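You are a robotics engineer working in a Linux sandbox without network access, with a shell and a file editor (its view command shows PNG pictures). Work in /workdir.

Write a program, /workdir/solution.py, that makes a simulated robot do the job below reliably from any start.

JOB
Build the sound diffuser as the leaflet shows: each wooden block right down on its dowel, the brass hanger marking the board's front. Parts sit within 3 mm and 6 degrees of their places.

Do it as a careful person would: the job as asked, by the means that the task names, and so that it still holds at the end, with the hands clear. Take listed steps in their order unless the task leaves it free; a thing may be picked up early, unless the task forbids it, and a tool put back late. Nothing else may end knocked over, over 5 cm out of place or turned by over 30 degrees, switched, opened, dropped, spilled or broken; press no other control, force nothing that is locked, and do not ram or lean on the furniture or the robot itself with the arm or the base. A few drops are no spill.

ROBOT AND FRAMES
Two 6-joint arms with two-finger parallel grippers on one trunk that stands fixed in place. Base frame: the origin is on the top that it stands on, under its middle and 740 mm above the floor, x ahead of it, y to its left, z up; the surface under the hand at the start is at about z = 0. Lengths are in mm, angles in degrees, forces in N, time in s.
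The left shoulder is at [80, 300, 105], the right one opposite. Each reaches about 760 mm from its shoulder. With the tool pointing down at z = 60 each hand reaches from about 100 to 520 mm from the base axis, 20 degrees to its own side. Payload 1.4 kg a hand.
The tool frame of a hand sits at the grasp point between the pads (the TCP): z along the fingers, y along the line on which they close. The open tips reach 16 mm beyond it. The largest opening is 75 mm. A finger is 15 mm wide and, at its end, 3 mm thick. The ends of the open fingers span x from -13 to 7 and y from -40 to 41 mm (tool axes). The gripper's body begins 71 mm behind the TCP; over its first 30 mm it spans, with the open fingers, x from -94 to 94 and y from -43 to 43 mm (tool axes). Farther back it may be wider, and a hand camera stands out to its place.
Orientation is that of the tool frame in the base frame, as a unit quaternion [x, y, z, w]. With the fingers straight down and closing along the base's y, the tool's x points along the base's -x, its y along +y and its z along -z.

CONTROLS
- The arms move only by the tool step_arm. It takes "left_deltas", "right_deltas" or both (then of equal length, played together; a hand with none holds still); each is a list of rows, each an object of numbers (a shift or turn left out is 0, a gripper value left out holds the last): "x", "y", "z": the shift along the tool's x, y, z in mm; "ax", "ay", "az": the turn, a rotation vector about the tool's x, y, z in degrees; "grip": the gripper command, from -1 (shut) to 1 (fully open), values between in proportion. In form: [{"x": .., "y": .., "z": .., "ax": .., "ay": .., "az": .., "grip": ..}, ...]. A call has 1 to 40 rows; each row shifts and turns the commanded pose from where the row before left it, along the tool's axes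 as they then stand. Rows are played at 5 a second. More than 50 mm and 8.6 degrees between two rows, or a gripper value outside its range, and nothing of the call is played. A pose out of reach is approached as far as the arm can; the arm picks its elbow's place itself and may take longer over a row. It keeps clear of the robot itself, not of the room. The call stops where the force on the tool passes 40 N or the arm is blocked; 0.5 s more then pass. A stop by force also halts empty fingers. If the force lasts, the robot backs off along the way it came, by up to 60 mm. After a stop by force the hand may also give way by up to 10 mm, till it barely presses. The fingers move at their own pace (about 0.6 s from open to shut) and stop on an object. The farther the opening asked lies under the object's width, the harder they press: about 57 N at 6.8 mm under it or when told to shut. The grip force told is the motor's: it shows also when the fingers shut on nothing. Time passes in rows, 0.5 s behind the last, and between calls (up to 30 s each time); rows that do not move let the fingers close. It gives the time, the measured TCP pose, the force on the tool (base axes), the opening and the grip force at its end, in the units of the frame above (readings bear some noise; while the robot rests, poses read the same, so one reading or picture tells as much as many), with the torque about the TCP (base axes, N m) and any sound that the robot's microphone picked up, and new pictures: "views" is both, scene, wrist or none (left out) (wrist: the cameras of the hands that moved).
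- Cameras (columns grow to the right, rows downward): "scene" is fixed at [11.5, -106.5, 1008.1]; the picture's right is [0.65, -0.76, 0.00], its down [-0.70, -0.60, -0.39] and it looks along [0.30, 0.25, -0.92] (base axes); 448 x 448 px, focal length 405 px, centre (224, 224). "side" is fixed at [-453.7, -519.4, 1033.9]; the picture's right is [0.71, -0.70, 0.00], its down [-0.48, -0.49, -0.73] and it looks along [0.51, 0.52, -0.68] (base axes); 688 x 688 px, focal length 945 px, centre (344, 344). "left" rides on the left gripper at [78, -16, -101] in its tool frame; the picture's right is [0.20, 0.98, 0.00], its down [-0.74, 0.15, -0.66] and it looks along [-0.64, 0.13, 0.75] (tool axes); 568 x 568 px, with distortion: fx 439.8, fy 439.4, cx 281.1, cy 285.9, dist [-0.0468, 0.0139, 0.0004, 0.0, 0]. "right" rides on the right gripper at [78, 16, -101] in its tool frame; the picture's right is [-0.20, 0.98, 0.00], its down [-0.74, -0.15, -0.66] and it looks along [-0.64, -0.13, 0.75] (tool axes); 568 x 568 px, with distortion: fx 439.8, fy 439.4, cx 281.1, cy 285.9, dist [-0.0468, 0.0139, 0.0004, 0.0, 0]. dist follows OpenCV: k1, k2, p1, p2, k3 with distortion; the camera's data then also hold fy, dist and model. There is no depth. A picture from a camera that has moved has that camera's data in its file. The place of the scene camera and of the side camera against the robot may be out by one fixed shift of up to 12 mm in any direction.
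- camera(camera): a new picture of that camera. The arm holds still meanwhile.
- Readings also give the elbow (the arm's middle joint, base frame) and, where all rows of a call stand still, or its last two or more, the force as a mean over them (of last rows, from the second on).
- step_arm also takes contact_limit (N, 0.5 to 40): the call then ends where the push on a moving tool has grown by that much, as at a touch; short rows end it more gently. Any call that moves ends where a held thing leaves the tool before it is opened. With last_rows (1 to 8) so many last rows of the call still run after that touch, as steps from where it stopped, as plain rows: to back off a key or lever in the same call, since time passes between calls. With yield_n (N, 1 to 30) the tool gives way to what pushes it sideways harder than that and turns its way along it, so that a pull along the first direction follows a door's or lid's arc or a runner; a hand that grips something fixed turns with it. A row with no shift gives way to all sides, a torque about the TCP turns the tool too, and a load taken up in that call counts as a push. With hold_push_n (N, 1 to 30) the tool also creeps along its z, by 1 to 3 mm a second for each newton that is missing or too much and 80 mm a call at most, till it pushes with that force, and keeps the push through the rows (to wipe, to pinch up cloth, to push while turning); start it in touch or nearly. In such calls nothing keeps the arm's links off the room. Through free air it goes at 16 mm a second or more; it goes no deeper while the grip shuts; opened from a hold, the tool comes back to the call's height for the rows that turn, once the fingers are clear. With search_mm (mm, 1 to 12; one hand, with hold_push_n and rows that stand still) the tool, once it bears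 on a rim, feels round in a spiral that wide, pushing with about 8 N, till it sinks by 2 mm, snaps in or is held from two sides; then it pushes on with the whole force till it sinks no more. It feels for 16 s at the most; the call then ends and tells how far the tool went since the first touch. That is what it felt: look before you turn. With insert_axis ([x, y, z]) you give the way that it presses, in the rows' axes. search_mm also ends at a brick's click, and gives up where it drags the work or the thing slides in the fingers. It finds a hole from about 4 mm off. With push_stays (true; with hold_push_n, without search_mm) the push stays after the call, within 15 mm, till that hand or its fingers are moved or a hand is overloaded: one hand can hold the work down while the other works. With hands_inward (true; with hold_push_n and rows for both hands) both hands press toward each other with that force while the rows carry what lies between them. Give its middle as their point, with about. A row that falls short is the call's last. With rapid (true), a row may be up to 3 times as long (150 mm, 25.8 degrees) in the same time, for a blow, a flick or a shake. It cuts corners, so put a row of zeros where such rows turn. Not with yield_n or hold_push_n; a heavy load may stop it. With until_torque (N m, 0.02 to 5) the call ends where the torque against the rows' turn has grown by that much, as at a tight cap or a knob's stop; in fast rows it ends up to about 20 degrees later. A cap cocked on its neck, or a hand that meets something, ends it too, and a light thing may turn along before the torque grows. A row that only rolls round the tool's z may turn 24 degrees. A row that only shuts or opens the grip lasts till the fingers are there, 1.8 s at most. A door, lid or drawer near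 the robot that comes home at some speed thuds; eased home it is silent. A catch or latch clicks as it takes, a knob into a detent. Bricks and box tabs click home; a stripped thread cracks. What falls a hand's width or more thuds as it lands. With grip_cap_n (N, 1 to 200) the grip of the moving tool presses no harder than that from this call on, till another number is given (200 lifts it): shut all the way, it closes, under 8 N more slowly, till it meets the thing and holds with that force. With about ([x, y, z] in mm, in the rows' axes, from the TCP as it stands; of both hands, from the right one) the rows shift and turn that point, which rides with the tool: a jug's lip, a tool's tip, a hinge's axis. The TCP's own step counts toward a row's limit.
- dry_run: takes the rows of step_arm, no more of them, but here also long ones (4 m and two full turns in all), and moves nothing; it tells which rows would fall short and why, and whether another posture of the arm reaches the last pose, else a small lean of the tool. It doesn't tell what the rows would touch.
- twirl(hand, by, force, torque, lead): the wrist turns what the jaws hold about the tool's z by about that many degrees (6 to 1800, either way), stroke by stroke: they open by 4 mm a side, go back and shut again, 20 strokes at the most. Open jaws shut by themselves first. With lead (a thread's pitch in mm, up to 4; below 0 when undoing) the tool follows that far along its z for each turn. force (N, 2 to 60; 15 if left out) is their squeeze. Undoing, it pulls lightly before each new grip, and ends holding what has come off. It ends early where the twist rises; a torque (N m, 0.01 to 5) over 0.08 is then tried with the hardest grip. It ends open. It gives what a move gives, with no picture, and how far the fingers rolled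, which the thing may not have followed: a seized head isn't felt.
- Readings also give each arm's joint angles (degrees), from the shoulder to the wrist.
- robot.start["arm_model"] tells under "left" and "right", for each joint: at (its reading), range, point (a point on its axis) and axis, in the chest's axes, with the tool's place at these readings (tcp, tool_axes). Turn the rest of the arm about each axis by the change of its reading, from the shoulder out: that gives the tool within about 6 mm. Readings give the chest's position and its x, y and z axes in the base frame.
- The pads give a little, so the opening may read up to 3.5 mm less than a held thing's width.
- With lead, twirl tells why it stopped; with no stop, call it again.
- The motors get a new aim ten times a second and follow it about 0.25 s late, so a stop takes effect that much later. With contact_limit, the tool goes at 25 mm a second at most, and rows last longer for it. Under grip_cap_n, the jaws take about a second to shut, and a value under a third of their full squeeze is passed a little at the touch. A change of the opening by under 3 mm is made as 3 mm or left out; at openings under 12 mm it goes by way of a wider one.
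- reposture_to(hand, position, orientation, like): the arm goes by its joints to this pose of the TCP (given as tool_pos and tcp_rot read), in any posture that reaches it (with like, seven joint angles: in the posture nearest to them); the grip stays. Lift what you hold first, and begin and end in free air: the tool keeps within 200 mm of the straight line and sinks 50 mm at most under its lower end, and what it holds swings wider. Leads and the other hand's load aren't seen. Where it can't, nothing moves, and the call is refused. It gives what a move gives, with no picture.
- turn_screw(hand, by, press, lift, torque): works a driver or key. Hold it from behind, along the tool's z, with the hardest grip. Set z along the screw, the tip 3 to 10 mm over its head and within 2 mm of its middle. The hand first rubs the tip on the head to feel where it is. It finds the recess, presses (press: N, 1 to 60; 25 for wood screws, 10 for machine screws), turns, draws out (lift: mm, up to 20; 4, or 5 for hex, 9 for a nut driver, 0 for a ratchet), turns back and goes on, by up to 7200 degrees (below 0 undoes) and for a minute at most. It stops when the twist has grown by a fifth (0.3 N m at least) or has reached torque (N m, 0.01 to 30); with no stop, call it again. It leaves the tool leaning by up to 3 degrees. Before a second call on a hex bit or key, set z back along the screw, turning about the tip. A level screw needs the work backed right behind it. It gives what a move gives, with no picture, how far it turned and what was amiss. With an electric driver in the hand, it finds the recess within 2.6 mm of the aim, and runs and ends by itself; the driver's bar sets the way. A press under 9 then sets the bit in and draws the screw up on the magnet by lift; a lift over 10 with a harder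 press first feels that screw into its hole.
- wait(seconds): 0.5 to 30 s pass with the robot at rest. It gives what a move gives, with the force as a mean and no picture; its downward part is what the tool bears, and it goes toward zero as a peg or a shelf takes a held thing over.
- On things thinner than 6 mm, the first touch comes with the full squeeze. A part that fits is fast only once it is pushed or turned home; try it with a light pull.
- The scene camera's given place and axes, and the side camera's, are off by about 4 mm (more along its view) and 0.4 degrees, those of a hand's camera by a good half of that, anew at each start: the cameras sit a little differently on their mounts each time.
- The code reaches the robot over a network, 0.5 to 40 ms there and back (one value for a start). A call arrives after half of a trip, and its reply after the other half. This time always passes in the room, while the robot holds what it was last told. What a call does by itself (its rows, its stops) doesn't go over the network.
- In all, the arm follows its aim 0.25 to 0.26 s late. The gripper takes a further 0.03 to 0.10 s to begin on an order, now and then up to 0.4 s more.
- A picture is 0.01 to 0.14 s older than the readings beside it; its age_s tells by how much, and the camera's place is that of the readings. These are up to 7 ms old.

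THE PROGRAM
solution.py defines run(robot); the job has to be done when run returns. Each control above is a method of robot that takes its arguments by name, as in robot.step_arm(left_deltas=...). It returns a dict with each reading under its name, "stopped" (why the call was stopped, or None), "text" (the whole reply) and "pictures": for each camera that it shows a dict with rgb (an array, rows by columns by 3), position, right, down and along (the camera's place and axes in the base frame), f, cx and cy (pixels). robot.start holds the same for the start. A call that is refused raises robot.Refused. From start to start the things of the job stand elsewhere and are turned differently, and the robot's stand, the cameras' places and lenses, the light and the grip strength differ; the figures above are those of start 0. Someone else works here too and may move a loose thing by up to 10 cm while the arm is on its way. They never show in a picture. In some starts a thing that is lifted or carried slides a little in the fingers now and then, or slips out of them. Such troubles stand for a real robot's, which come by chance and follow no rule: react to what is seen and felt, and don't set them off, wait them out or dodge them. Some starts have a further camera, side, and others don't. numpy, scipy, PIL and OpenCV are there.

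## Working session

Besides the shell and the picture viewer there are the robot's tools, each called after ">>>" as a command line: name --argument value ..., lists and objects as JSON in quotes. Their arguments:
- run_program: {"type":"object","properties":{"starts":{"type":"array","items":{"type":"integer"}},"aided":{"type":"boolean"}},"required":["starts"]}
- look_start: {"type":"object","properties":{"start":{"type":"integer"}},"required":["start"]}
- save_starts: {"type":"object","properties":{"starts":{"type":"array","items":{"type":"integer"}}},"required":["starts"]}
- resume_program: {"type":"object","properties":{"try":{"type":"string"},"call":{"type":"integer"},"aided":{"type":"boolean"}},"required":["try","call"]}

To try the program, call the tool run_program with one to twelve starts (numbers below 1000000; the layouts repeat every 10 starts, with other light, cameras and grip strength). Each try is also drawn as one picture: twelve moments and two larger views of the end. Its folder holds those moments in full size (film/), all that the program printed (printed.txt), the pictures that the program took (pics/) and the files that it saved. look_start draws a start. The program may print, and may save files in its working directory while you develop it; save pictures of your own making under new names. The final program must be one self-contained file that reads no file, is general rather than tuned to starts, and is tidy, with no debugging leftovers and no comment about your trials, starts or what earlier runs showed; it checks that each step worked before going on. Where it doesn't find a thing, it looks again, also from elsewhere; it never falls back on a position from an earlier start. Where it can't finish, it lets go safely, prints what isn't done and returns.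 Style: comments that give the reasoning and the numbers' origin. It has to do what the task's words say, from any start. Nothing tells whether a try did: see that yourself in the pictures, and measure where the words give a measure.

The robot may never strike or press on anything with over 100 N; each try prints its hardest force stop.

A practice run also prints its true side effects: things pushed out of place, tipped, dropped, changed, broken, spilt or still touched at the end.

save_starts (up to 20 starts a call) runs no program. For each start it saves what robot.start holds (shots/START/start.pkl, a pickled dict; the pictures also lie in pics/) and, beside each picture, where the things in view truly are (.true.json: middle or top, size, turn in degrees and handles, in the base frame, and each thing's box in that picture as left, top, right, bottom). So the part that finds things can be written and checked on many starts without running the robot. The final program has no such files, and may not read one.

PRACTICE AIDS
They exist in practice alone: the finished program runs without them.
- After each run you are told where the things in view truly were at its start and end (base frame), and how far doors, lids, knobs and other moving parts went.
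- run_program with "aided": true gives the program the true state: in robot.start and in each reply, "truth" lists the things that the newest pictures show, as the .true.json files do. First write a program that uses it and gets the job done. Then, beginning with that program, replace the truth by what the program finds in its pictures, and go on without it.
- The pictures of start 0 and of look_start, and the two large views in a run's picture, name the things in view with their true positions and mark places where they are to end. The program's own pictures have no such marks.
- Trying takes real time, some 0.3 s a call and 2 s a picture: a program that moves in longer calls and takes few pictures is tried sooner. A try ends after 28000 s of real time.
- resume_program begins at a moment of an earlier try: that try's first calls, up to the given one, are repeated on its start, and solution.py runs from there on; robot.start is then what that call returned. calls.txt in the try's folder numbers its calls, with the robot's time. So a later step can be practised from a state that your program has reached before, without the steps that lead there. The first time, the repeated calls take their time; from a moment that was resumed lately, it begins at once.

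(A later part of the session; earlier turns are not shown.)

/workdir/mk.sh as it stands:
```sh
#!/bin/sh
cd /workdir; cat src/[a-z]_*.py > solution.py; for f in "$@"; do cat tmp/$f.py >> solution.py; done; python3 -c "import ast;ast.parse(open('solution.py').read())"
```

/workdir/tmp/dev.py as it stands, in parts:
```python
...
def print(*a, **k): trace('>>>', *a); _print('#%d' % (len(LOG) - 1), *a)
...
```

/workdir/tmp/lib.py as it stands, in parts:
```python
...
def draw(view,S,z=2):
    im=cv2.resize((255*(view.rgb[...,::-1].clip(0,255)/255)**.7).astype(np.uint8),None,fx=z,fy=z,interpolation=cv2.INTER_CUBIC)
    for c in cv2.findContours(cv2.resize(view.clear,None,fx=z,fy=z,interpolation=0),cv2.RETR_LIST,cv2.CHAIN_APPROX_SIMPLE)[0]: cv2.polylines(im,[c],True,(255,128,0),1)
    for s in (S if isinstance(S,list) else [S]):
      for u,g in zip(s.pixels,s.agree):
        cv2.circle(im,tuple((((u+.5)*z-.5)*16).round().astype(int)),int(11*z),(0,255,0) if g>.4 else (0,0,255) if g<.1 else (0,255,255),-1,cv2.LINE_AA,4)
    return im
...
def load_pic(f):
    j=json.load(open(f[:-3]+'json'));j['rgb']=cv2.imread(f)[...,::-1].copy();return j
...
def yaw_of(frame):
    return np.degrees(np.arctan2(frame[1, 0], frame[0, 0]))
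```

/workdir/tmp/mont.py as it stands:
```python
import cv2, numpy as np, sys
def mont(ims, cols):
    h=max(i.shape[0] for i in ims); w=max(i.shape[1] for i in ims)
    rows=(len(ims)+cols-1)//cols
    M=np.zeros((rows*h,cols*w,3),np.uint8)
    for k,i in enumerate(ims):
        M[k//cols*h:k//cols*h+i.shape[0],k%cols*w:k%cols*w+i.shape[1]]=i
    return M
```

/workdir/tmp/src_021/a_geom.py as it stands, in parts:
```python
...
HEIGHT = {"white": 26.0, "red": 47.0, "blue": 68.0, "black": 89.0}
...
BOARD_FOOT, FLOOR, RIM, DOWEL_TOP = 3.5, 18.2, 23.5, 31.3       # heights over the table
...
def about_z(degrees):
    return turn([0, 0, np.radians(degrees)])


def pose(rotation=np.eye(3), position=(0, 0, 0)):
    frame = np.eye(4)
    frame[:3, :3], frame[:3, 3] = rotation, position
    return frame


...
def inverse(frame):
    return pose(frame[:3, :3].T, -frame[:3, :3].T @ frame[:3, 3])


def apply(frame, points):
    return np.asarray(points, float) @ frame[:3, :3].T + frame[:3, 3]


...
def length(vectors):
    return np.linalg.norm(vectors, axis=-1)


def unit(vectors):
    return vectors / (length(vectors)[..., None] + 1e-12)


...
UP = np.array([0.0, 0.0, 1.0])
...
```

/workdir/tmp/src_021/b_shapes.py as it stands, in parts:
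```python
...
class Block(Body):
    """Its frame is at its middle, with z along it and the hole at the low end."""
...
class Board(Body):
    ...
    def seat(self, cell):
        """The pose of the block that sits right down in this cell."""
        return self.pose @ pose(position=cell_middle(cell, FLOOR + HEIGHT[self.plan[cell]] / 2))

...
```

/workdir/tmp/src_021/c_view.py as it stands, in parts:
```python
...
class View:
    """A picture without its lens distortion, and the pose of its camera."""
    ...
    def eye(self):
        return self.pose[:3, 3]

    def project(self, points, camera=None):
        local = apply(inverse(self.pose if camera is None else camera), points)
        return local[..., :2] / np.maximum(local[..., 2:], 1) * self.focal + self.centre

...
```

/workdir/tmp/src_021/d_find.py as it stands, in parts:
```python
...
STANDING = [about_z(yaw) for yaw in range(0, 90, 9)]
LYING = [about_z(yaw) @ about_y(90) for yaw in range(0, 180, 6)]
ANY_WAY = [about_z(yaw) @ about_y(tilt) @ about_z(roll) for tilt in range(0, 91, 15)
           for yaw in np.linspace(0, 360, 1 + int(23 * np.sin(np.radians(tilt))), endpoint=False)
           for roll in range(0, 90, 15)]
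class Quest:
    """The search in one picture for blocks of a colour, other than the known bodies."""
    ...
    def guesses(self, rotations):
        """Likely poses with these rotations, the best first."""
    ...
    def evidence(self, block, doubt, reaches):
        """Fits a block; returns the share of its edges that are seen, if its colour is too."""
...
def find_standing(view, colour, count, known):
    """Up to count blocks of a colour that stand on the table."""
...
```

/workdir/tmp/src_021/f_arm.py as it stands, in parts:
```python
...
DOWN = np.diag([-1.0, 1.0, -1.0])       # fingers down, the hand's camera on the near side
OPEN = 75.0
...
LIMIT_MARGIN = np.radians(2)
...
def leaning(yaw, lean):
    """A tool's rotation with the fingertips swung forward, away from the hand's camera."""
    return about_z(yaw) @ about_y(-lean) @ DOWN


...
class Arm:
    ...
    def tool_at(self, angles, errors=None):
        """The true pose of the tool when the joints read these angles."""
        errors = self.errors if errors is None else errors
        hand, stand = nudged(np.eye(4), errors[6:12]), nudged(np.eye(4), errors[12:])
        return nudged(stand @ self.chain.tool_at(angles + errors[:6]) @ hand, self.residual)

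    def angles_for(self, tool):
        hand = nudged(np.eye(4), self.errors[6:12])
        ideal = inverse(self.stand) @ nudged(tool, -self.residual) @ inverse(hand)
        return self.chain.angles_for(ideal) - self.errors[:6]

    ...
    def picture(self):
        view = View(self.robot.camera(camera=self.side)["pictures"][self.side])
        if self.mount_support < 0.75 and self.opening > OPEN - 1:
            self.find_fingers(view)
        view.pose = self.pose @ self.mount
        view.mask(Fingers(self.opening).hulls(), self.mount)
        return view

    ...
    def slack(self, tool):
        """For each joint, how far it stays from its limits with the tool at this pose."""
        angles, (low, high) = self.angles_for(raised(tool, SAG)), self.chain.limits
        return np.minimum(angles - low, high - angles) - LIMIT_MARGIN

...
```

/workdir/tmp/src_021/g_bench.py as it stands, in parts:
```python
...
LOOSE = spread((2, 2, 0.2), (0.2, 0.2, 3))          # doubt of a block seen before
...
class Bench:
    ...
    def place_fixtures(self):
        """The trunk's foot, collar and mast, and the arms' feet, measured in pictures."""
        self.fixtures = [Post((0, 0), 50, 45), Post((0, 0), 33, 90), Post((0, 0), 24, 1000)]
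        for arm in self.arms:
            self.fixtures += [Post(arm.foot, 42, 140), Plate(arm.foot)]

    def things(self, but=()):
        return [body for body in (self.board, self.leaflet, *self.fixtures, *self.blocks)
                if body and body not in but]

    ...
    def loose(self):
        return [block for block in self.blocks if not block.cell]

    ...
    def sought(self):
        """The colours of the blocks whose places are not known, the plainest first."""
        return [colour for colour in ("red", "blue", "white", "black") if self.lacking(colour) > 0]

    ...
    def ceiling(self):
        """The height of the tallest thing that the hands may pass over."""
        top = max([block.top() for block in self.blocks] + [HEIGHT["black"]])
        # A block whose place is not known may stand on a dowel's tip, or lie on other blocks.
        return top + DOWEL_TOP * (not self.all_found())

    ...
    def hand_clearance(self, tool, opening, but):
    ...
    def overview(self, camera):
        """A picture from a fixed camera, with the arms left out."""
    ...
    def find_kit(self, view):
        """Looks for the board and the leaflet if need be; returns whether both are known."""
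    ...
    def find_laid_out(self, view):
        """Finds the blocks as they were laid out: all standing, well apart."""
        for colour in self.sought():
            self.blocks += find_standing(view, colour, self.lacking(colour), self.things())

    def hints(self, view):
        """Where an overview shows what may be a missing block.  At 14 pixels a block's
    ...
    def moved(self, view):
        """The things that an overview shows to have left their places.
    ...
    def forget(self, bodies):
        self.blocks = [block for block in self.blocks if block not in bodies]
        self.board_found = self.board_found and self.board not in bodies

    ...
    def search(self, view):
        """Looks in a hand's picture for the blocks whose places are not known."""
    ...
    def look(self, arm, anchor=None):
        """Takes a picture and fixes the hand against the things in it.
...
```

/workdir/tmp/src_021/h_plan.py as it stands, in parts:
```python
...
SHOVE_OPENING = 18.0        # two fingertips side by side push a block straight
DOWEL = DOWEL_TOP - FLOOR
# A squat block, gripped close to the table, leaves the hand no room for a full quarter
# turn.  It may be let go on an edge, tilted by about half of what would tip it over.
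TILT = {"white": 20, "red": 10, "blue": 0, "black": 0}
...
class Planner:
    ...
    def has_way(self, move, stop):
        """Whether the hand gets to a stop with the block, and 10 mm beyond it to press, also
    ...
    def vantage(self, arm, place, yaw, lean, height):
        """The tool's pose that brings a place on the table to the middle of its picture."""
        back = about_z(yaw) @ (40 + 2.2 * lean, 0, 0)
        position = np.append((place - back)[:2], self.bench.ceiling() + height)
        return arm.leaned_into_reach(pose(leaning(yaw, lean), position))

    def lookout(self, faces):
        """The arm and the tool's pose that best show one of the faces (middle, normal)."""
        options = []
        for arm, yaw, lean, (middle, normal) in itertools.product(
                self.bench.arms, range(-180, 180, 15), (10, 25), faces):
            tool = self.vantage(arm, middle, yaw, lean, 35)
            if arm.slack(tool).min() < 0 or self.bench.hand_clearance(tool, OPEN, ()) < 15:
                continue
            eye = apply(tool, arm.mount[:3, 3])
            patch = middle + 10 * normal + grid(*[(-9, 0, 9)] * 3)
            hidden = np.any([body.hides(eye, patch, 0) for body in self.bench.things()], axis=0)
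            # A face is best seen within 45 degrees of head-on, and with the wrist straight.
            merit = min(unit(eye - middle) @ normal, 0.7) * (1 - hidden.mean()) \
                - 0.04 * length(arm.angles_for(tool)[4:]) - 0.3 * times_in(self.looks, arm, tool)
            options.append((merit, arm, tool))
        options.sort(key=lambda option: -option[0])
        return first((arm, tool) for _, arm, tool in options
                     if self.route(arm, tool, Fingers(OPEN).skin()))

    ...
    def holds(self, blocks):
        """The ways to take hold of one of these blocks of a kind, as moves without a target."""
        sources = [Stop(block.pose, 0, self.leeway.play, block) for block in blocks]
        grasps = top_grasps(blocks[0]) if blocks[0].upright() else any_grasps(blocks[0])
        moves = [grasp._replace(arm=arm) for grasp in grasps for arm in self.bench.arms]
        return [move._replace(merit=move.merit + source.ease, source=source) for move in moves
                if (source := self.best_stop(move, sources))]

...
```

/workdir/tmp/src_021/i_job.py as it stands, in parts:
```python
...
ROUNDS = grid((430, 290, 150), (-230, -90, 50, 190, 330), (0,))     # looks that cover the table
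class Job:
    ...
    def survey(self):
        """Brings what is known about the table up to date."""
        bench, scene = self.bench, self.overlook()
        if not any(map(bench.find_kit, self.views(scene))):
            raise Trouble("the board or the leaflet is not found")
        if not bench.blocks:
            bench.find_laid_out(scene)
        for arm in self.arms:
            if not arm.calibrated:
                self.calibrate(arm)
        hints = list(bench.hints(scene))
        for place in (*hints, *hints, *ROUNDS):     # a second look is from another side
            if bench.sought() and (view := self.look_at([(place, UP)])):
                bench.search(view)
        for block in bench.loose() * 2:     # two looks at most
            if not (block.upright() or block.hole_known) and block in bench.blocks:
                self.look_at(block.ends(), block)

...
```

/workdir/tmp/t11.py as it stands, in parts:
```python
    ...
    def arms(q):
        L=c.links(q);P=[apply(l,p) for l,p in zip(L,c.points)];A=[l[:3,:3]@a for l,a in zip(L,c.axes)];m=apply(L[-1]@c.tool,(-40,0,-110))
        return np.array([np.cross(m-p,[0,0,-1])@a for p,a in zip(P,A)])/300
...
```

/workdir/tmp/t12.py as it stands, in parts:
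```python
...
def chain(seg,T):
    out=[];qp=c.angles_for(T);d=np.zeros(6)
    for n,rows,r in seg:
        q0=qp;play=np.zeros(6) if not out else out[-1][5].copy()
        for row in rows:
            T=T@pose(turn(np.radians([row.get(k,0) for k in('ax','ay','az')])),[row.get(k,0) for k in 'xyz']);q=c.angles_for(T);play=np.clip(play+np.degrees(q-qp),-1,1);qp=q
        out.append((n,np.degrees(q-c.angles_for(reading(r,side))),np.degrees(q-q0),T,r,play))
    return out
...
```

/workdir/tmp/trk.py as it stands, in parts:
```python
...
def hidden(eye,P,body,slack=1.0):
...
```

```bash
cd /workdir/tmp && cat > t70.py <<'EOF'
from lib import *
start=pickle.load(open('/workdir/shots/2013/start.pkl','rb'))
D='/workdir/runs/022_start2013/pics/'
class R:
    start=start; file=None
    def dry_run(s,**k): return dict(text='ok')
    def camera(s,camera): return {'pictures':{camera:load_pic(D+s.file+'.png')}}
r=R(); b=Bench(r)
def park():
    for a in b.arms:
        a.reading=a.chain.tool_at(a.angles_for(pose(leaning(25*a.sign,5),(280,400*a.sign,155)))); a.opening=75
park()
r.file='005_scene'; v=b.overview('scene'); b.find_kit(v); b.find_laid_out(v)
def at_pic(arm,f,opening):
    r.file=f; arm.reading=View(load_pic(D+f+'.png')).pose@inverse(arm.told_mount); arm.opening=opening
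for arm,fs in zip(b.arms,(('009_left','013_left','017_left'),('023_right','027_right','031_right'))):
    for f in fs:
        at_pic(arm,f,75); b.look(arm,b.board); arm.calibrated=True
b.place_fixtures()
w=min([k for k in b.blocks if k.colour=='white'],key=lambda k:length(k.pose[:2,3]-(160,-4)))
w.cell,w.quarter,w.base=(2,2),np.eye(4),b.board; w.pose=b.board.seat((2,2))
m=min([k for k in b.blocks if k.colour=='white'],key=lambda k:length(k.pose[:2,3]-(207,224)))
arm=b.arms[0]; at_pic(arm,'062_left',50)
if __name__=='__main__':
    t=time.time()
    try: b.look(arm,m)
    except Trouble as e: print(e)
    print(time.time()-t,[(k.colour,k.pose[:3,3]) for k in b.blocks if k.colour=='white'])
    hv=arm.picture()
    q=Quest(hv,'white',b.things())
    park(); r.file='067_scene'; v=b.overview('scene'); print(b.sought(),list(b.hints(v)))
    q2=Quest(v,'white',b.things())
    g=lambda s:cv2.cvtColor((s*255).astype(np.uint8),cv2.COLOR_GRAY2BGR)
    ims=[draw(hv,[],1),g(q.share),draw(v,[],1),g(q2.share)]
    cv2.imwrite('a.png',np.vstack([np.hstack([cv2.resize(i,(600,600)) for i in ims[k:k+2]]) for k in (0,2)]))
EOF
rm -f a.png; OMP_NUM_THREADS=1 python3 t70.py
```

```text
the white block is not where it was
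1.0530750751495361 [('white', array([318.87,  73.74,  31.27])), ('white', array([130.9, 161.4,  13. ])), ('white', array([283.5 , 237.82,  12.99])), ('white', array([221.04, 278.15,  13.02]))]
[] []
```

View /workdir/tmp/a.png

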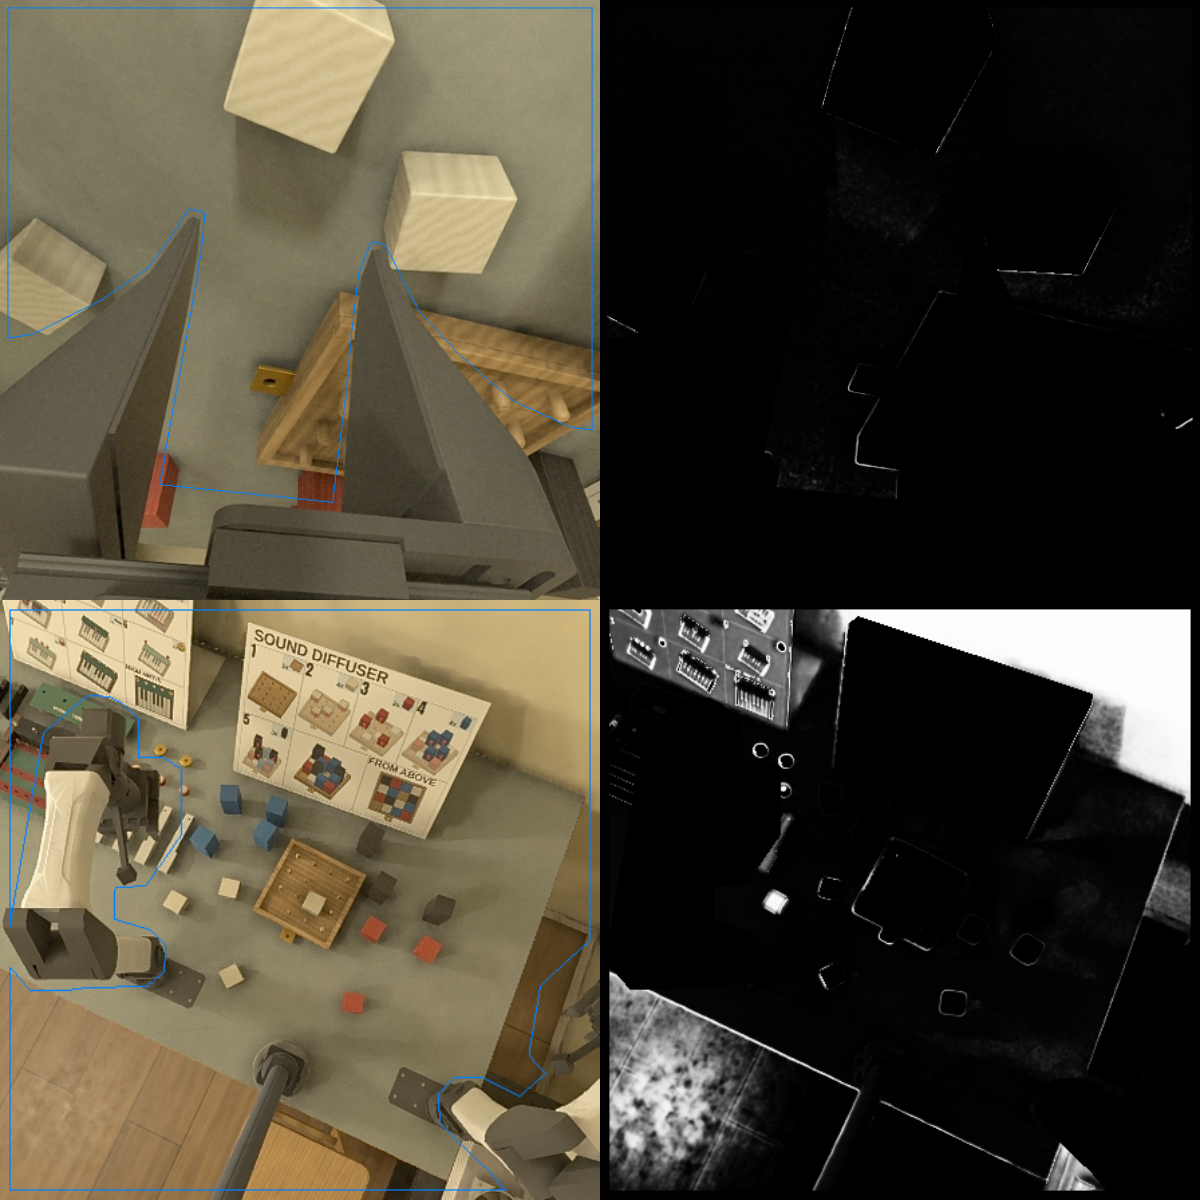

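```bash
cd /workdir/tmp && cat > t71.py <<'EOF'
from t70 import *
try: b.look(arm,m)
except Trouble as e: print(e)
park(); r.file='067_scene'; v=b.overview('scene'); g=b.moved(v); print('moved',[(k.colour,k.pose[:3,3]) for k in g]); b.forget(g)
print(b.sought(),list(b.hints(v)))
quest=Quest(v,'white',b.things())
for name,way in (('stand',STANDING),('lie',LYING),('any',ANY_WAY)):
    for f in itertools.islice(quest.guesses(way),12):
        k=Block('white',f); p=f[:3,3].copy(); print(name,p,round(quest.evidence(k,LOOSE,(3,2)),2),k.pose[:3,3])
EOF
OMP_NUM_THREADS=1 python3 t71.py; cat ../runs/022_start2013/pics/072_left.json; cat ../runs/022_start2013/pics/077_left.json
```

```text
the white block is not where it was
moved [('white', array([221.04, 278.15,  13.02]))]
['white'] [array([214.99, 324.74,  13.  ])]
stand [215. 325.  13.] 0.8 [214.99 324.74  13.  ]
stand [218. 340.  13.] 0.28 [218.64 340.23  13.  ]
stand [215. 307.  13.] 0.3 [214.77 306.99  13.  ]
stand [200. 328.  13.] 0.15 [201.15 327.73  13.  ]
stand [230. 322.  13.] 0.23 [229.29 322.05  13.  ]
stand [203. 343.  13.] 0.11 [203.37 343.23  13.  ]
stand [233. 343.  13.] 0.08 [233.21 343.3   13.  ]
stand [200. 310.  13.] 0.11 [200.62 309.54  13.  ]
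lie [215.  328.   17.5] 0.8 [214.75 327.29  17.5 ]
lie [209.  319.   17.5] 0.57 [209.65 320.2   17.5 ]
lie [212.  313.   17.5] 0.49 [213.17 313.27  17.5 ]
lie [215.  319.   17.5] 0.37 [215.58 319.12  17.5 ]
lie [215.  313.   17.5] 0.4 [214.17 312.94  17.5 ]
lie [212.  334.   17.5] 0.34 [210.83 333.27  17.5 ]
lie [209.  334.   17.5] 0.22 [209.36 333.52  17.5 ]
lie [218.  346.   17.5] 0.23 [218.68 345.4   17.5 ]
lie [215.  328.   17.5] 0.43 [215.18 327.63  17.5 ]
lie [221.  331.   17.5] 0.36 [219.78 330.75  17.5 ]
lie [218.  316.   17.5] 0.35 [217.11 316.17  17.5 ]
lie [218.  304.   17.5] 0.21 [217.19 304.28  17.5 ]
{"position": [283.4, 354.3, 245.2], "right": [-0.4681, 0.8822, -0.0503], "down": [0.5574, 0.339, 0.7579], "along": [0.6857, 0.3266, -0.6505], "f": 439.8, "cx": 281.1, "cy": 285.9, "fy": 439.4, "dist": [-0.0468, 0.0139, 0.0004, 0.0, 0], "model": "radial", "age_s": 0.039}{"position": [237.7, 337.7, 211.3], "right": [-0.4429, 0.8926, -0.0841], "down": [0.3559, 0.2611, 0.8973], "along": [0.8229, 0.3675, -0.4333], "f": 439.8, "cx": 281.1, "cy": 285.9, "fy": 439.4, "dist": [-0.0468, 0.0139, 0.0004, 0.0, 0], "model": "radial", "age_s": 0.031}
```

```bash
cd /workdir/tmp && cat > t72.py <<'EOF'
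from t70 import *
b.forget([m]); park(); P=Planner(b); r.file='067_scene'
for a in b.arms: a.parked=True
b.overview('scene')
print([a.foot for a in b.arms], b.ceiling())
def show(place):
    L=P.lookout([(np.array(place,float),UP)])
    if not L: print(place,None); return
    arm,tool=L; v=View(load_pic(D+'072_left.png')); v.pose=tool@arm.mount
    print(place,arm.side,tool[:3,3],'yaw %.0f'%yaw_of(tool@pose(DOWN)),'lean %.0f'%np.degrees(np.arccos(-tool[2,2])),'eye',v.eye,'px',v.project(np.array(place,float)))
show((215,325,13))
for p in ROUNDS: show(p)
EOF
OMP_NUM_THREADS=1 python3 t72.py; for f in 084_right 089_right 134_left 138_left 143_left 152_right 157_right 219_right; do cut -c1-130 ../runs/022_start2013/pics/$f.json; echo; done
```

```text
[array([ 65.76, 302.65]), array([  69.87, -294.84])] 120.3158992179547
(215, 325, 13) None
[ 430. -230.    0.] right [ 370.11 -246.05  155.32] yaw 15 lean 10 eye [ 275.34 -255.66  242.32] px [292.01 141.56]
[430. -90.   0.] right [ 376.31 -121.    155.32] yaw 30 lean 10 eye [ 287.25 -154.81  242.32] px [292.01 141.56]
[430.  50.   0.] right [430.   -45.   155.32] yaw 90 lean 25 eye [ 414.76 -158.34  215.01] px [287.33 110.02]
[430. 190.   0.] left [376.31 159.   155.32] yaw 30 lean 10 eye [302.04 101.68 238.38] px [263.74 143.02]
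[430. 330.   0.] left [368.   330.   155.32] yaw 0 lean 10 eye [275.02 317.49 238.38] px [263.74 143.02]
[ 290. -230.    0.] right [ 230.11 -246.05  155.32] yaw 15 lean 10 eye [ 135.34 -255.66  242.32] px [292.01 141.56]
[290. -90.   0.] left [242.5   -7.73 155.32] yaw -60 lean 25 eye [176.01  82.41 211.49] px [268.52 111.05]
[290.  50.   0.] right [259.    -3.69 155.32] yaw 60 lean 10 eye [198.78 -77.5  242.32] px [292.01 141.56]
[290. 190.   0.] left [236.31 221.   155.32] yaw -30 lean 10 eye [149.53 256.66 238.38] px [263.74 143.02]
[290. 330.   0.] left [228.   330.   155.32] yaw 0 lean 10 eye [135.02 317.49 238.38] px [263.74 143.02]
[ 150. -230.    0.] left [ 133.95 -170.11  155.32] yaw -74 lean 24 eye [ 95.4  -65.99 213.39] px [286.04  73.11]
[150. -90.   0.] left [133.95 -30.11 155.32] yaw -75 lean 10 eye [ 97.81  56.46 238.38] px [263.74 143.02]
[150.  50.   0.] left [133.95 109.89 155.32] yaw -75 lean 10 eye [ 97.81 196.46 238.38] px [263.74 143.02]
[150. 190.   0.] right [193.84 146.16 155.32] yaw 137 lean 19 eye [245.63  52.68 227.58] px [333.14 103.81]
[150. 330.   0.] None
{"position": [256.1, -259.2, 242.1], "right": [-0.0377, 0.9975, 0.0596], "down": [0.6136, -0.0239, 0.7893], "along": [0.7888, 0.06

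{"position": [272.6, -154.3, 239.5], "right": [-0.3058, 0.9504, 0.0575], "down": [0.5954, 0.1437, 0.7905], "along": [0.743, 0.2759

{"position": [130.7, 248.4, 242.1], "right": [0.3014, 0.9525, -0.044], "down": [0.6237, -0.162, 0.7647], "along": [0.7211, -0.2579

{"position": [117.7, 302.7, 240.0], "right": [-0.2102, 0.9769, -0.0383], "down": [0.6218, 0.1639, 0.7659], "along": [0.7545, 0.137

{"position": [491.2, 509.8, 233.0], "right": [0.9509, 0.2144, 0.2231], "down": [-0.0294, -0.6551, 0.755], "along": [0.308, -0.7245

{"position": [210.0, -269.6, 214.9], "right": [-0.0517, 0.9927, 0.1084], "down": [0.4158, -0.0773, 0.9061], "along": [0.908, 0.091

{"position": [222.0, -181.8, 213.3], "right": [-0.3287, 0.9382, 0.1086], "down": [0.4063, 0.0366, 0.913], "along": [0.8526, 0.3442

{"position": [228.0, 45.1, 234.2], "right": [-0.8474, -0.5168, -0.1221], "down": [-0.3388, 0.349, 0.8737], "along": [-0.4089, 0.78
```

```bash
cd /workdir/tmp && cat > t73.py <<'EOF'
from t70 import *
b.forget([m]); park(); P=Planner(b); r.file='067_scene'
for a in b.arms: a.parked=True
b.overview('scene')
print(np.degrees(b.arms[0].chain.limits), np.degrees(b.arms[0].angles))
a=b.arms[0]
for yaw in range(-180,180,30):
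    for lean in (10,25):
        t=P.vantage(a,np.array([215,325,13.]),yaw,lean,35); print(yaw,lean,t[:3,3],np.degrees(a.slack(t)).round(),round(b.hand_clearance(t,OPEN,())))
t=time.time()
ys=range(420,-330,-50)
print('    ',' '.join('%4d'%y for y in ys))
for x in range(560,20,-50):
    print('%4d'%x,' '.join('%4s'%((lambda L:L[0].side[0] if L else '.')(P.lookout([(np.array([x,y,13.]),UP)]))) for y in ys),flush=True)
print(time.time()-t)
EOF
OMP_NUM_THREADS=1 timeout 550 python3 t73.py
```

```text
[[-148.39 -113.55  -37.54 -167.28  -65.75 -118.43]
 [ 172.61   92.45   98.69    8.72   66.25  117.57]] [-24.31 -28.8   23.7   -0.1   -0.23   1.59]
-180 10 [277.   325.   155.32] [140.  59.  57.   0.  63. -59.] 70
-180 25 [310.   325.   155.32] [142.  69.  63.   0.  63. -61.] 74
-150 10 [268.69 356.   155.32] [133.  58.  56.   0.  61. -46.] 62
-150 25 [297.27 372.5  155.32] [128.  68.  63.   0.  59. -52.] 77
-120 10 [246.   378.69 155.32] [126.  56.  55.   0.  57. -23.] 49
-120 25 [262.5  407.27 155.32] [115.  63.  60.   0.  52. -37.] 60
-90 10 [215.   387.   155.32] [121.  51.  54.  -0.  54.   2.] 44
-90 25 [215.   420.   155.32] [101.  54.  54.  -0.  46. -21.] 45
-60 10 [184.   378.69 155.32] [119.  45.  52.  -0.  53.  30.] 37
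-60 25 [167.5  407.27 155.32] [89. 39. 48. -1. 41. -2.] 29
-30 10 [161.31 356.   155.32] [123.  41.  52.  -1.  55.  64.] 23
-30 25 [132.73 372.5  155.32] [65. 21. 44. -9. 31.  5.] 5
0 10 [153.   325.   155.32] [134.  39.  52.  -1.  61. 105.] 32
0 25 [120.   325.   155.32] [ 88.  27.  50. -11.  40.  62.] 9
30 10 [161.31 294.   155.32] [148.  39.  52.  -1.  59.  84.] 25
30 25 [132.73 277.5  155.32] [124.  29.  50. -11.  40.  39.] 2
60 10 [184.   271.31 155.32] [156.  43.  52.  -1.  55.  46.] 26
60 25 [167.5  242.73 155.32] [125.  29.  45.  -2.  41.   8.] 17
90 10 [215.   263.   155.32] [157.  48.  53.  -0.  54.  14.] 42
90 25 [215.   230.   155.32] [136.  47.  51.  -1.  44. -13.] 38
120 10 [246.   271.31 155.32] [153.  53.  54.  -0.  56. -13.] 46
120 25 [262.5  242.73 155.32] [148.  59.  57.  -0.  49. -30.] 50
150 10 [268.69 294.   155.32] [147.  57.  56.   0.  59. -37.] 52
150 25 [297.27 277.5  155.32] [156.  66.  61.   0.  56. -46.] 78
      420  370  320  270  220  170  120   70   20  -30  -80 -130 -180 -230 -280
 560    l    l    l    l    l    l    l    l    l    r    r    r    r    r    r
 510    l    l    l    l    l    l    l    l    l    r    r    r    r    r    r
 460    l    l    l    l    l    l    l    l    l    l    r    r    r    r    r
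 410    l    l    l    l    l    l    l    r    l    r    r    l    r    r    r
 360    l    l    l    l    l    l    l    l    l    l    l    l    r    r    r
 310    l    l    l    l    r    l    r    l    r    l    r    l    r    r    r
 260    l    l    l    l    l    l    l    r    r    l    l    r    r    r    r
 210    l    .    .    r    r    r    r    l    l    l    l    l    l    l    .
 160    .    .    .    r    r    r    r    r    r    l    r    r    l    l    .
 110    .    .    .    r    r    r    l    l    l    r    r    r    l    l    .
  60    .    .    .    r    r    r    l    l    l    r    r    r    l    l    .
94.21039962768555
```

```bash
cd /workdir && python3 - <<'EOF'
p='src/h_plan.py'; s=open(p).read()
old='''            if arm.slack(tool).min() < 0 or self.bench.hand_clearance(tool, OPEN, ()) < 15:
                continue
            eye = apply(tool, arm.mount[:3, 3])
'''
new='''            _, _, along, eye = (tool @ arm.mount)[:3].T
            # A look needs no room to press, so it may use half of the joints' margin.
            if arm.slack(tool).min() < -LIMIT_MARGIN / 2 or unit(middle - eye) @ along < IN_VIEW \\
                    or self.bench.hand_clearance(tool, OPEN, ()) < 15:
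                continue
'''
assert old in s; s=s.replace(old,new)
old='''DOWEL = DOWEL_TOP - FLOOR
'''
new='''DOWEL = DOWEL_TOP - FLOOR
IN_VIEW = np.cos(np.radians(28))            # a hand's camera sees 33 degrees to each side
'''
assert old in s; s=s.replace(old,new); open(p,'w').write(s)
EOF
cd tmp && cat > t74.py <<'EOF'
from t70 import *
b.forget([m]); park(); P=Planner(b); r.file='067_scene'
for a in b.arms: a.parked=True
b.overview('scene')
v=View(load_pic(D+'072_left.png'))
def cell(x,y):
    p=np.array([x,y,13.]); L=P.lookout([(p,UP)])
    if not L: return '.'
    arm,tool=L; v.pose=tool@arm.mount; return '%s%d'%(arm.side[0],v.project(p)[1])
ys=range(420,-380,-50)
print('    ',' '.join('%4d'%y for y in ys))
for x in (510,410,310,260,235,210,185,160,110,60):
    print('%4d'%x,' '.join('%4s'%cell(x,y) for y in ys),flush=True)
EOF
OMP_NUM_THREADS=1 timeout 550 python3 t74.py
```

```text
      420  370  320  270  220  170  120   70   20  -30  -80 -130 -180 -230 -280 -330
 510 l151 l155 l155 l155 l143 l149 l135 l104 l105 r111 r135 r152 r153 r153 r153 r153
 410 l155 l155 l155 l155 l155 l155 l155 r117 l138 r147 r153 l126 r153 r153 r153 r153
 310 l155 l155 l155 l155 r125 l155 r146 l155 r125 l155 r153 l104 r153 r153 r153 r153
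 260 l155 l155 l155 l155 l155 l155 l126 r153 r153 l155 l155 r153 r153 r153 r153 r153
 235 l155 l149 l134 l137  r94 r130 l155 l155 l155 r153 l155 r153 l106 r153 r151 r153
 210 l154 l121  l96 l101 l129 r140 r153 l155 l155 l155 l155 l153 l105 r132 r113 r118
 185 l131 l131    . r125  l99 r146 r153 r153 r153 l155 r153 l155 r145 l126    . r161
 160 l105    .    . r125 r114 r117 r153 r153 r153 l155 r153 r153 l121  l89    .    .
 110 l201    .    . r125 r136 l134 l155 l155 l126 r125 r153 r153 l131 l126    .    .
  60    .    .    . r125 r110 r153 l150 l155 l126 r125 r153 r148 l130 l126    .    .
```

```bash
cd /workdir/tmp && cat > t75.py <<'EOF'
from t70 import *
b.forget([m]); park(); P=Planner(b); r.file='067_scene'
for a in b.arms: a.parked=True
b.overview('scene')
for x,y in ((215,325),(185,320),(160,320),(160,370),(130,320),(130,370),(110,420),(185,-280),(160,-280),(130,-260)):
    k=Block('white',pose(about_z(20),(x,y,13))); b.blocks.append(k); P.ways={}
    H=P.holds([k]); ok=[h for h in H if P.has_way(h,h.source)]
    print((x,y),len(H),[(h.arm.side[0],round(h.merit)) for h in ok][:8]); b.blocks.remove(k)
EOF
OMP_NUM_THREADS=1 timeout 550 python3 t75.py; cd ..; python3 - <<'EOF'
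import json,glob,numpy as np
P=[]
for f in glob.glob('/workdir/shots/*/pics/000_scene.true.json'):
    j=json.load(open(f)); th=j if isinstance(j,list) else j.get('things',j)
    for t in th:
        if 'diffuser block' in t['name']: P.append((*t['centre'][:2],t['name'][0]))
P=sorted(set(P),key=lambda p:min(np.hypot(p[0]-80,abs(p[1])-300),999))
print([(p,round(np.hypot(p[0]-80,abs(p[1])-300))) for p in P[:14]])
EOF
```

```text
(215, 325) 7 [('l', 10), ('l', 13), ('l', 15), ('l', 15), ('l', 14), ('l', 12), ('l', 8)]
(185, 320) 7 [('l', 10), ('l', 12), ('l', 11), ('l', 10), ('l', 9), ('l', 6), ('l', 2)]
(160, 320) 0 []
(160, 370) 2 [('l', 10), ('l', 9)]
(130, 320) 0 []
(130, 370) 0 []
(110, 420) 5 [('l', 6), ('l', 10), ('l', 12), ('l', 12), ('l', 9)]
(185, -280) 0 []
(160, -280) 0 []
(130, -260) 0 []
[((146.0, 224.0, 'w'), 101), ((184.0, 249.0, 'w'), 116), ((192.0, 237.0, 'w'), 129), ((118.0, 167.0, 'w'), 138), ((197.0, 225.0, 'w'), 139), ((178.0, 196.0, 'w'), 143), ((210.0, 231.0, 'w'), 147), ((207.0, 224.0, 'w'), 148), ((114.0, 155.0, 'w'), 149), ((221.0, 234.0, 'w'), 156), ((157.0, 164.0, 'w'), 156), ((237.0, 306.0, 'w'), 157), ((140.0, 154.0, 'w'), 158), ((200.0, 180.0, 'w'), 170)]
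```

```bash
cd /workdir && python3 - <<'EOF'
p='src/h_plan.py'; s=open(p).read()
old='''        for arm, yaw, lean, (middle, normal) in itertools.product(
                self.bench.arms, range(-180, 180, 15), (10, 25), faces):
            tool = self.vantage(arm, middle, yaw, lean, 35)
'''
new='''        for arm, yaw, lean, past, (middle, normal) in itertools.product(
                self.bench.arms, range(-180, 180, 15), (10, 25), (0, 50), faces):
            # Close by its own foot, a hand can see a place only by aiming past it.
            aim = middle + past * unit(np.append(middle[:2] - arm.foot, 0))
            tool = self.vantage(arm, aim, yaw, lean, 35)
'''
assert old in s; s=s.replace(old,new)
old='''            merit = min(unit(eye - middle) @ normal, 0.7) * (1 - hidden.mean()) \\
'''
new='''            merit = min(unit(eye - middle) @ normal, 0.7) * (1 - hidden.mean()) - past / 200 \\
'''
assert old in s; s=s.replace(old,new); open(p,'w').write(s)
p='src/i_job.py'; s=open(p).read()
old='''                bench.search(view)
        for block in bench.loose() * 2:'''
new='''                bench.search(view)
        bench.find_laid_out(scene)          # what no hand saw; it is checked before it is taken
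        for block in bench.loose() * 2:'''
assert old in s; s=s.replace(old,new); open(p,'w').write(s)
p='src/g_bench.py'; s=open(p).read()
old='''        """Finds the blocks as they were laid out: all standing, well apart."""'''
new='''        """Finds the sought blocks that stand as they were laid out: upright, well apart."""'''
assert old in s; s=s.replace(old,new); open(p,'w').write(s)
EOF
cd tmp; sed -i 's/for x in (510,410,310,260,235,210,185,160,110,60)/for x in (410,260,210,185,160,135,110,60)/' t74.py; time OMP_NUM_THREADS=1 timeout 570 python3 t74.py
```

```text
      420  370  320  270  220  170  120   70   20  -30  -80 -130 -180 -230 -280 -330
 410 l155 l155 l155 l155 l155 l155 l155 r117 l138 r147 r153 l126 r153 r153 r153 r153
 260 l155 l155 l155 l155 l155 l155 l126 r153 r153 l155 l155 r153 r153 r153 r153 r153
 210 l154 l121  l96 l101 l129 r140 r153 l155 l155 l155 l155 l153 l105 r132 r113 r118
 185 l131 l131  l55 r125  l99 r146 r153 r153 r153 l155 r153 l155 r145 l126  r73 r161
 160 l105  l69 l121 r125 r114 r117 r153 r153 r153 l155 r153 r153 l121  l89  r92  r64
 135 l132 l109 l185 r125 r111 l106 l155 l155 l155 r153 r153 l155 l126  l84 r230 r198
 110 l201 l242    . r125 r136 l134 l155 l155 l126 r125 r153 r153 l131 l126    .    .
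  60  l56 l205    . r125 r110 r153 l150 l155 l126 r125 r153 r148 l130 l126    .    .
real	2m48.022s
user	2m47.763s
sys	0m0.404s
```

```bash
cd /workdir/tmp && cat > t76.py <<'EOF'
from lib import *
n=0
for s in range(int(sys.argv[1]),int(sys.argv[2])):
    start=pickle.load(open(f'/workdir/shots/{s}/start.pkl','rb'))
    class R:
        start=start
        def camera(s,camera): return start
    b=Bench(R()); v=b.overview('scene')
    if not b.find_kit(v): print(s,'kit hidden'); continue
    th=json.load(open(f'/workdir/shots/{s}/pics/000_scene.true.json')); th=th if isinstance(th,list) else th['things']
    b.find_laid_out(v); T=np.array([t['centre'][:2] for t in th if 'diffuser block' in t['name']])
    for c in HEIGHT:
        for k in find_standing(v,c,1,b.things()):
            if length(T-k.pose[:2,3]).min()>30: print(s,'FALSE',c,k.pose[:3,3],flush=True)
    n+=1
print('checked',n)
EOF
(OMP_NUM_THREADS=1 timeout 550 python3 t76.py 0 20 > o1.txt 2>&1 &) ; OMP_NUM_THREADS=1 timeout 550 python3 t76.py 20 40 > o2.txt 2>&1; sleep 15; cut -c1-150 o1.txt o2.txt | tail -50
```

```text
checked 20
31 FALSE black [338.52 -25.43  44.5 ]
checked 20
```

```bash
cd /workdir && ./mk.sh && awk 'length>100' solution.py | wc -l && diff tmp/solution_022.py solution.py; cp solution.py tmp/solution_023.py; md5sum solution.py
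```

```text
0
1339c1339
<         """Finds the blocks as they were laid out: all standing, well apart."""
---
>         """Finds the sought blocks that stand as they were laid out: upright, well apart."""
1501a1502
> IN_VIEW = np.cos(np.radians(28))            # a hand's camera sees 33 degrees to each side
1649,1652c1650,1658
<         for arm, yaw, lean, (middle, normal) in itertools.product(
<                 self.bench.arms, range(-180, 180, 15), (10, 25), faces):
<             tool = self.vantage(arm, middle, yaw, lean, 35)
<             if arm.slack(tool).min() < 0 or self.bench.hand_clearance(tool, OPEN, ()) < 15:
---
>         for arm, yaw, lean, past, (middle, normal) in itertools.product(
>                 self.bench.arms, range(-180, 180, 15), (10, 25), (0, 50), faces):
>             # Close by its own foot, a hand can see a place only by aiming past it.
>             aim = middle + past * unit(np.append(middle[:2] - arm.foot, 0))
>             tool = self.vantage(arm, aim, yaw, lean, 35)
>             _, _, along, eye = (tool @ arm.mount)[:3].T
>             # A look needs no room to press, so it may use half of the joints' margin.
>             if arm.slack(tool).min() < -LIMIT_MARGIN / 2 or unit(middle - eye) @ along < IN_VIEW \
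>                     or self.bench.hand_clearance(tool, OPEN, ()) < 15:
1654d1659
<             eye = apply(tool, arm.mount[:3, 3])
1658c1663
<             merit = min(unit(eye - middle) @ normal, 0.7) * (1 - hidden.mean()) \
---
>             merit = min(unit(eye - middle) @ normal, 0.7) * (1 - hidden.mean()) - past / 200 \
1978a1984
>         bench.find_laid_out(scene)          # what no hand saw; it is checked before it is taken
3e1ffe139cb34fede6dac13520d2527b  solution.py
```

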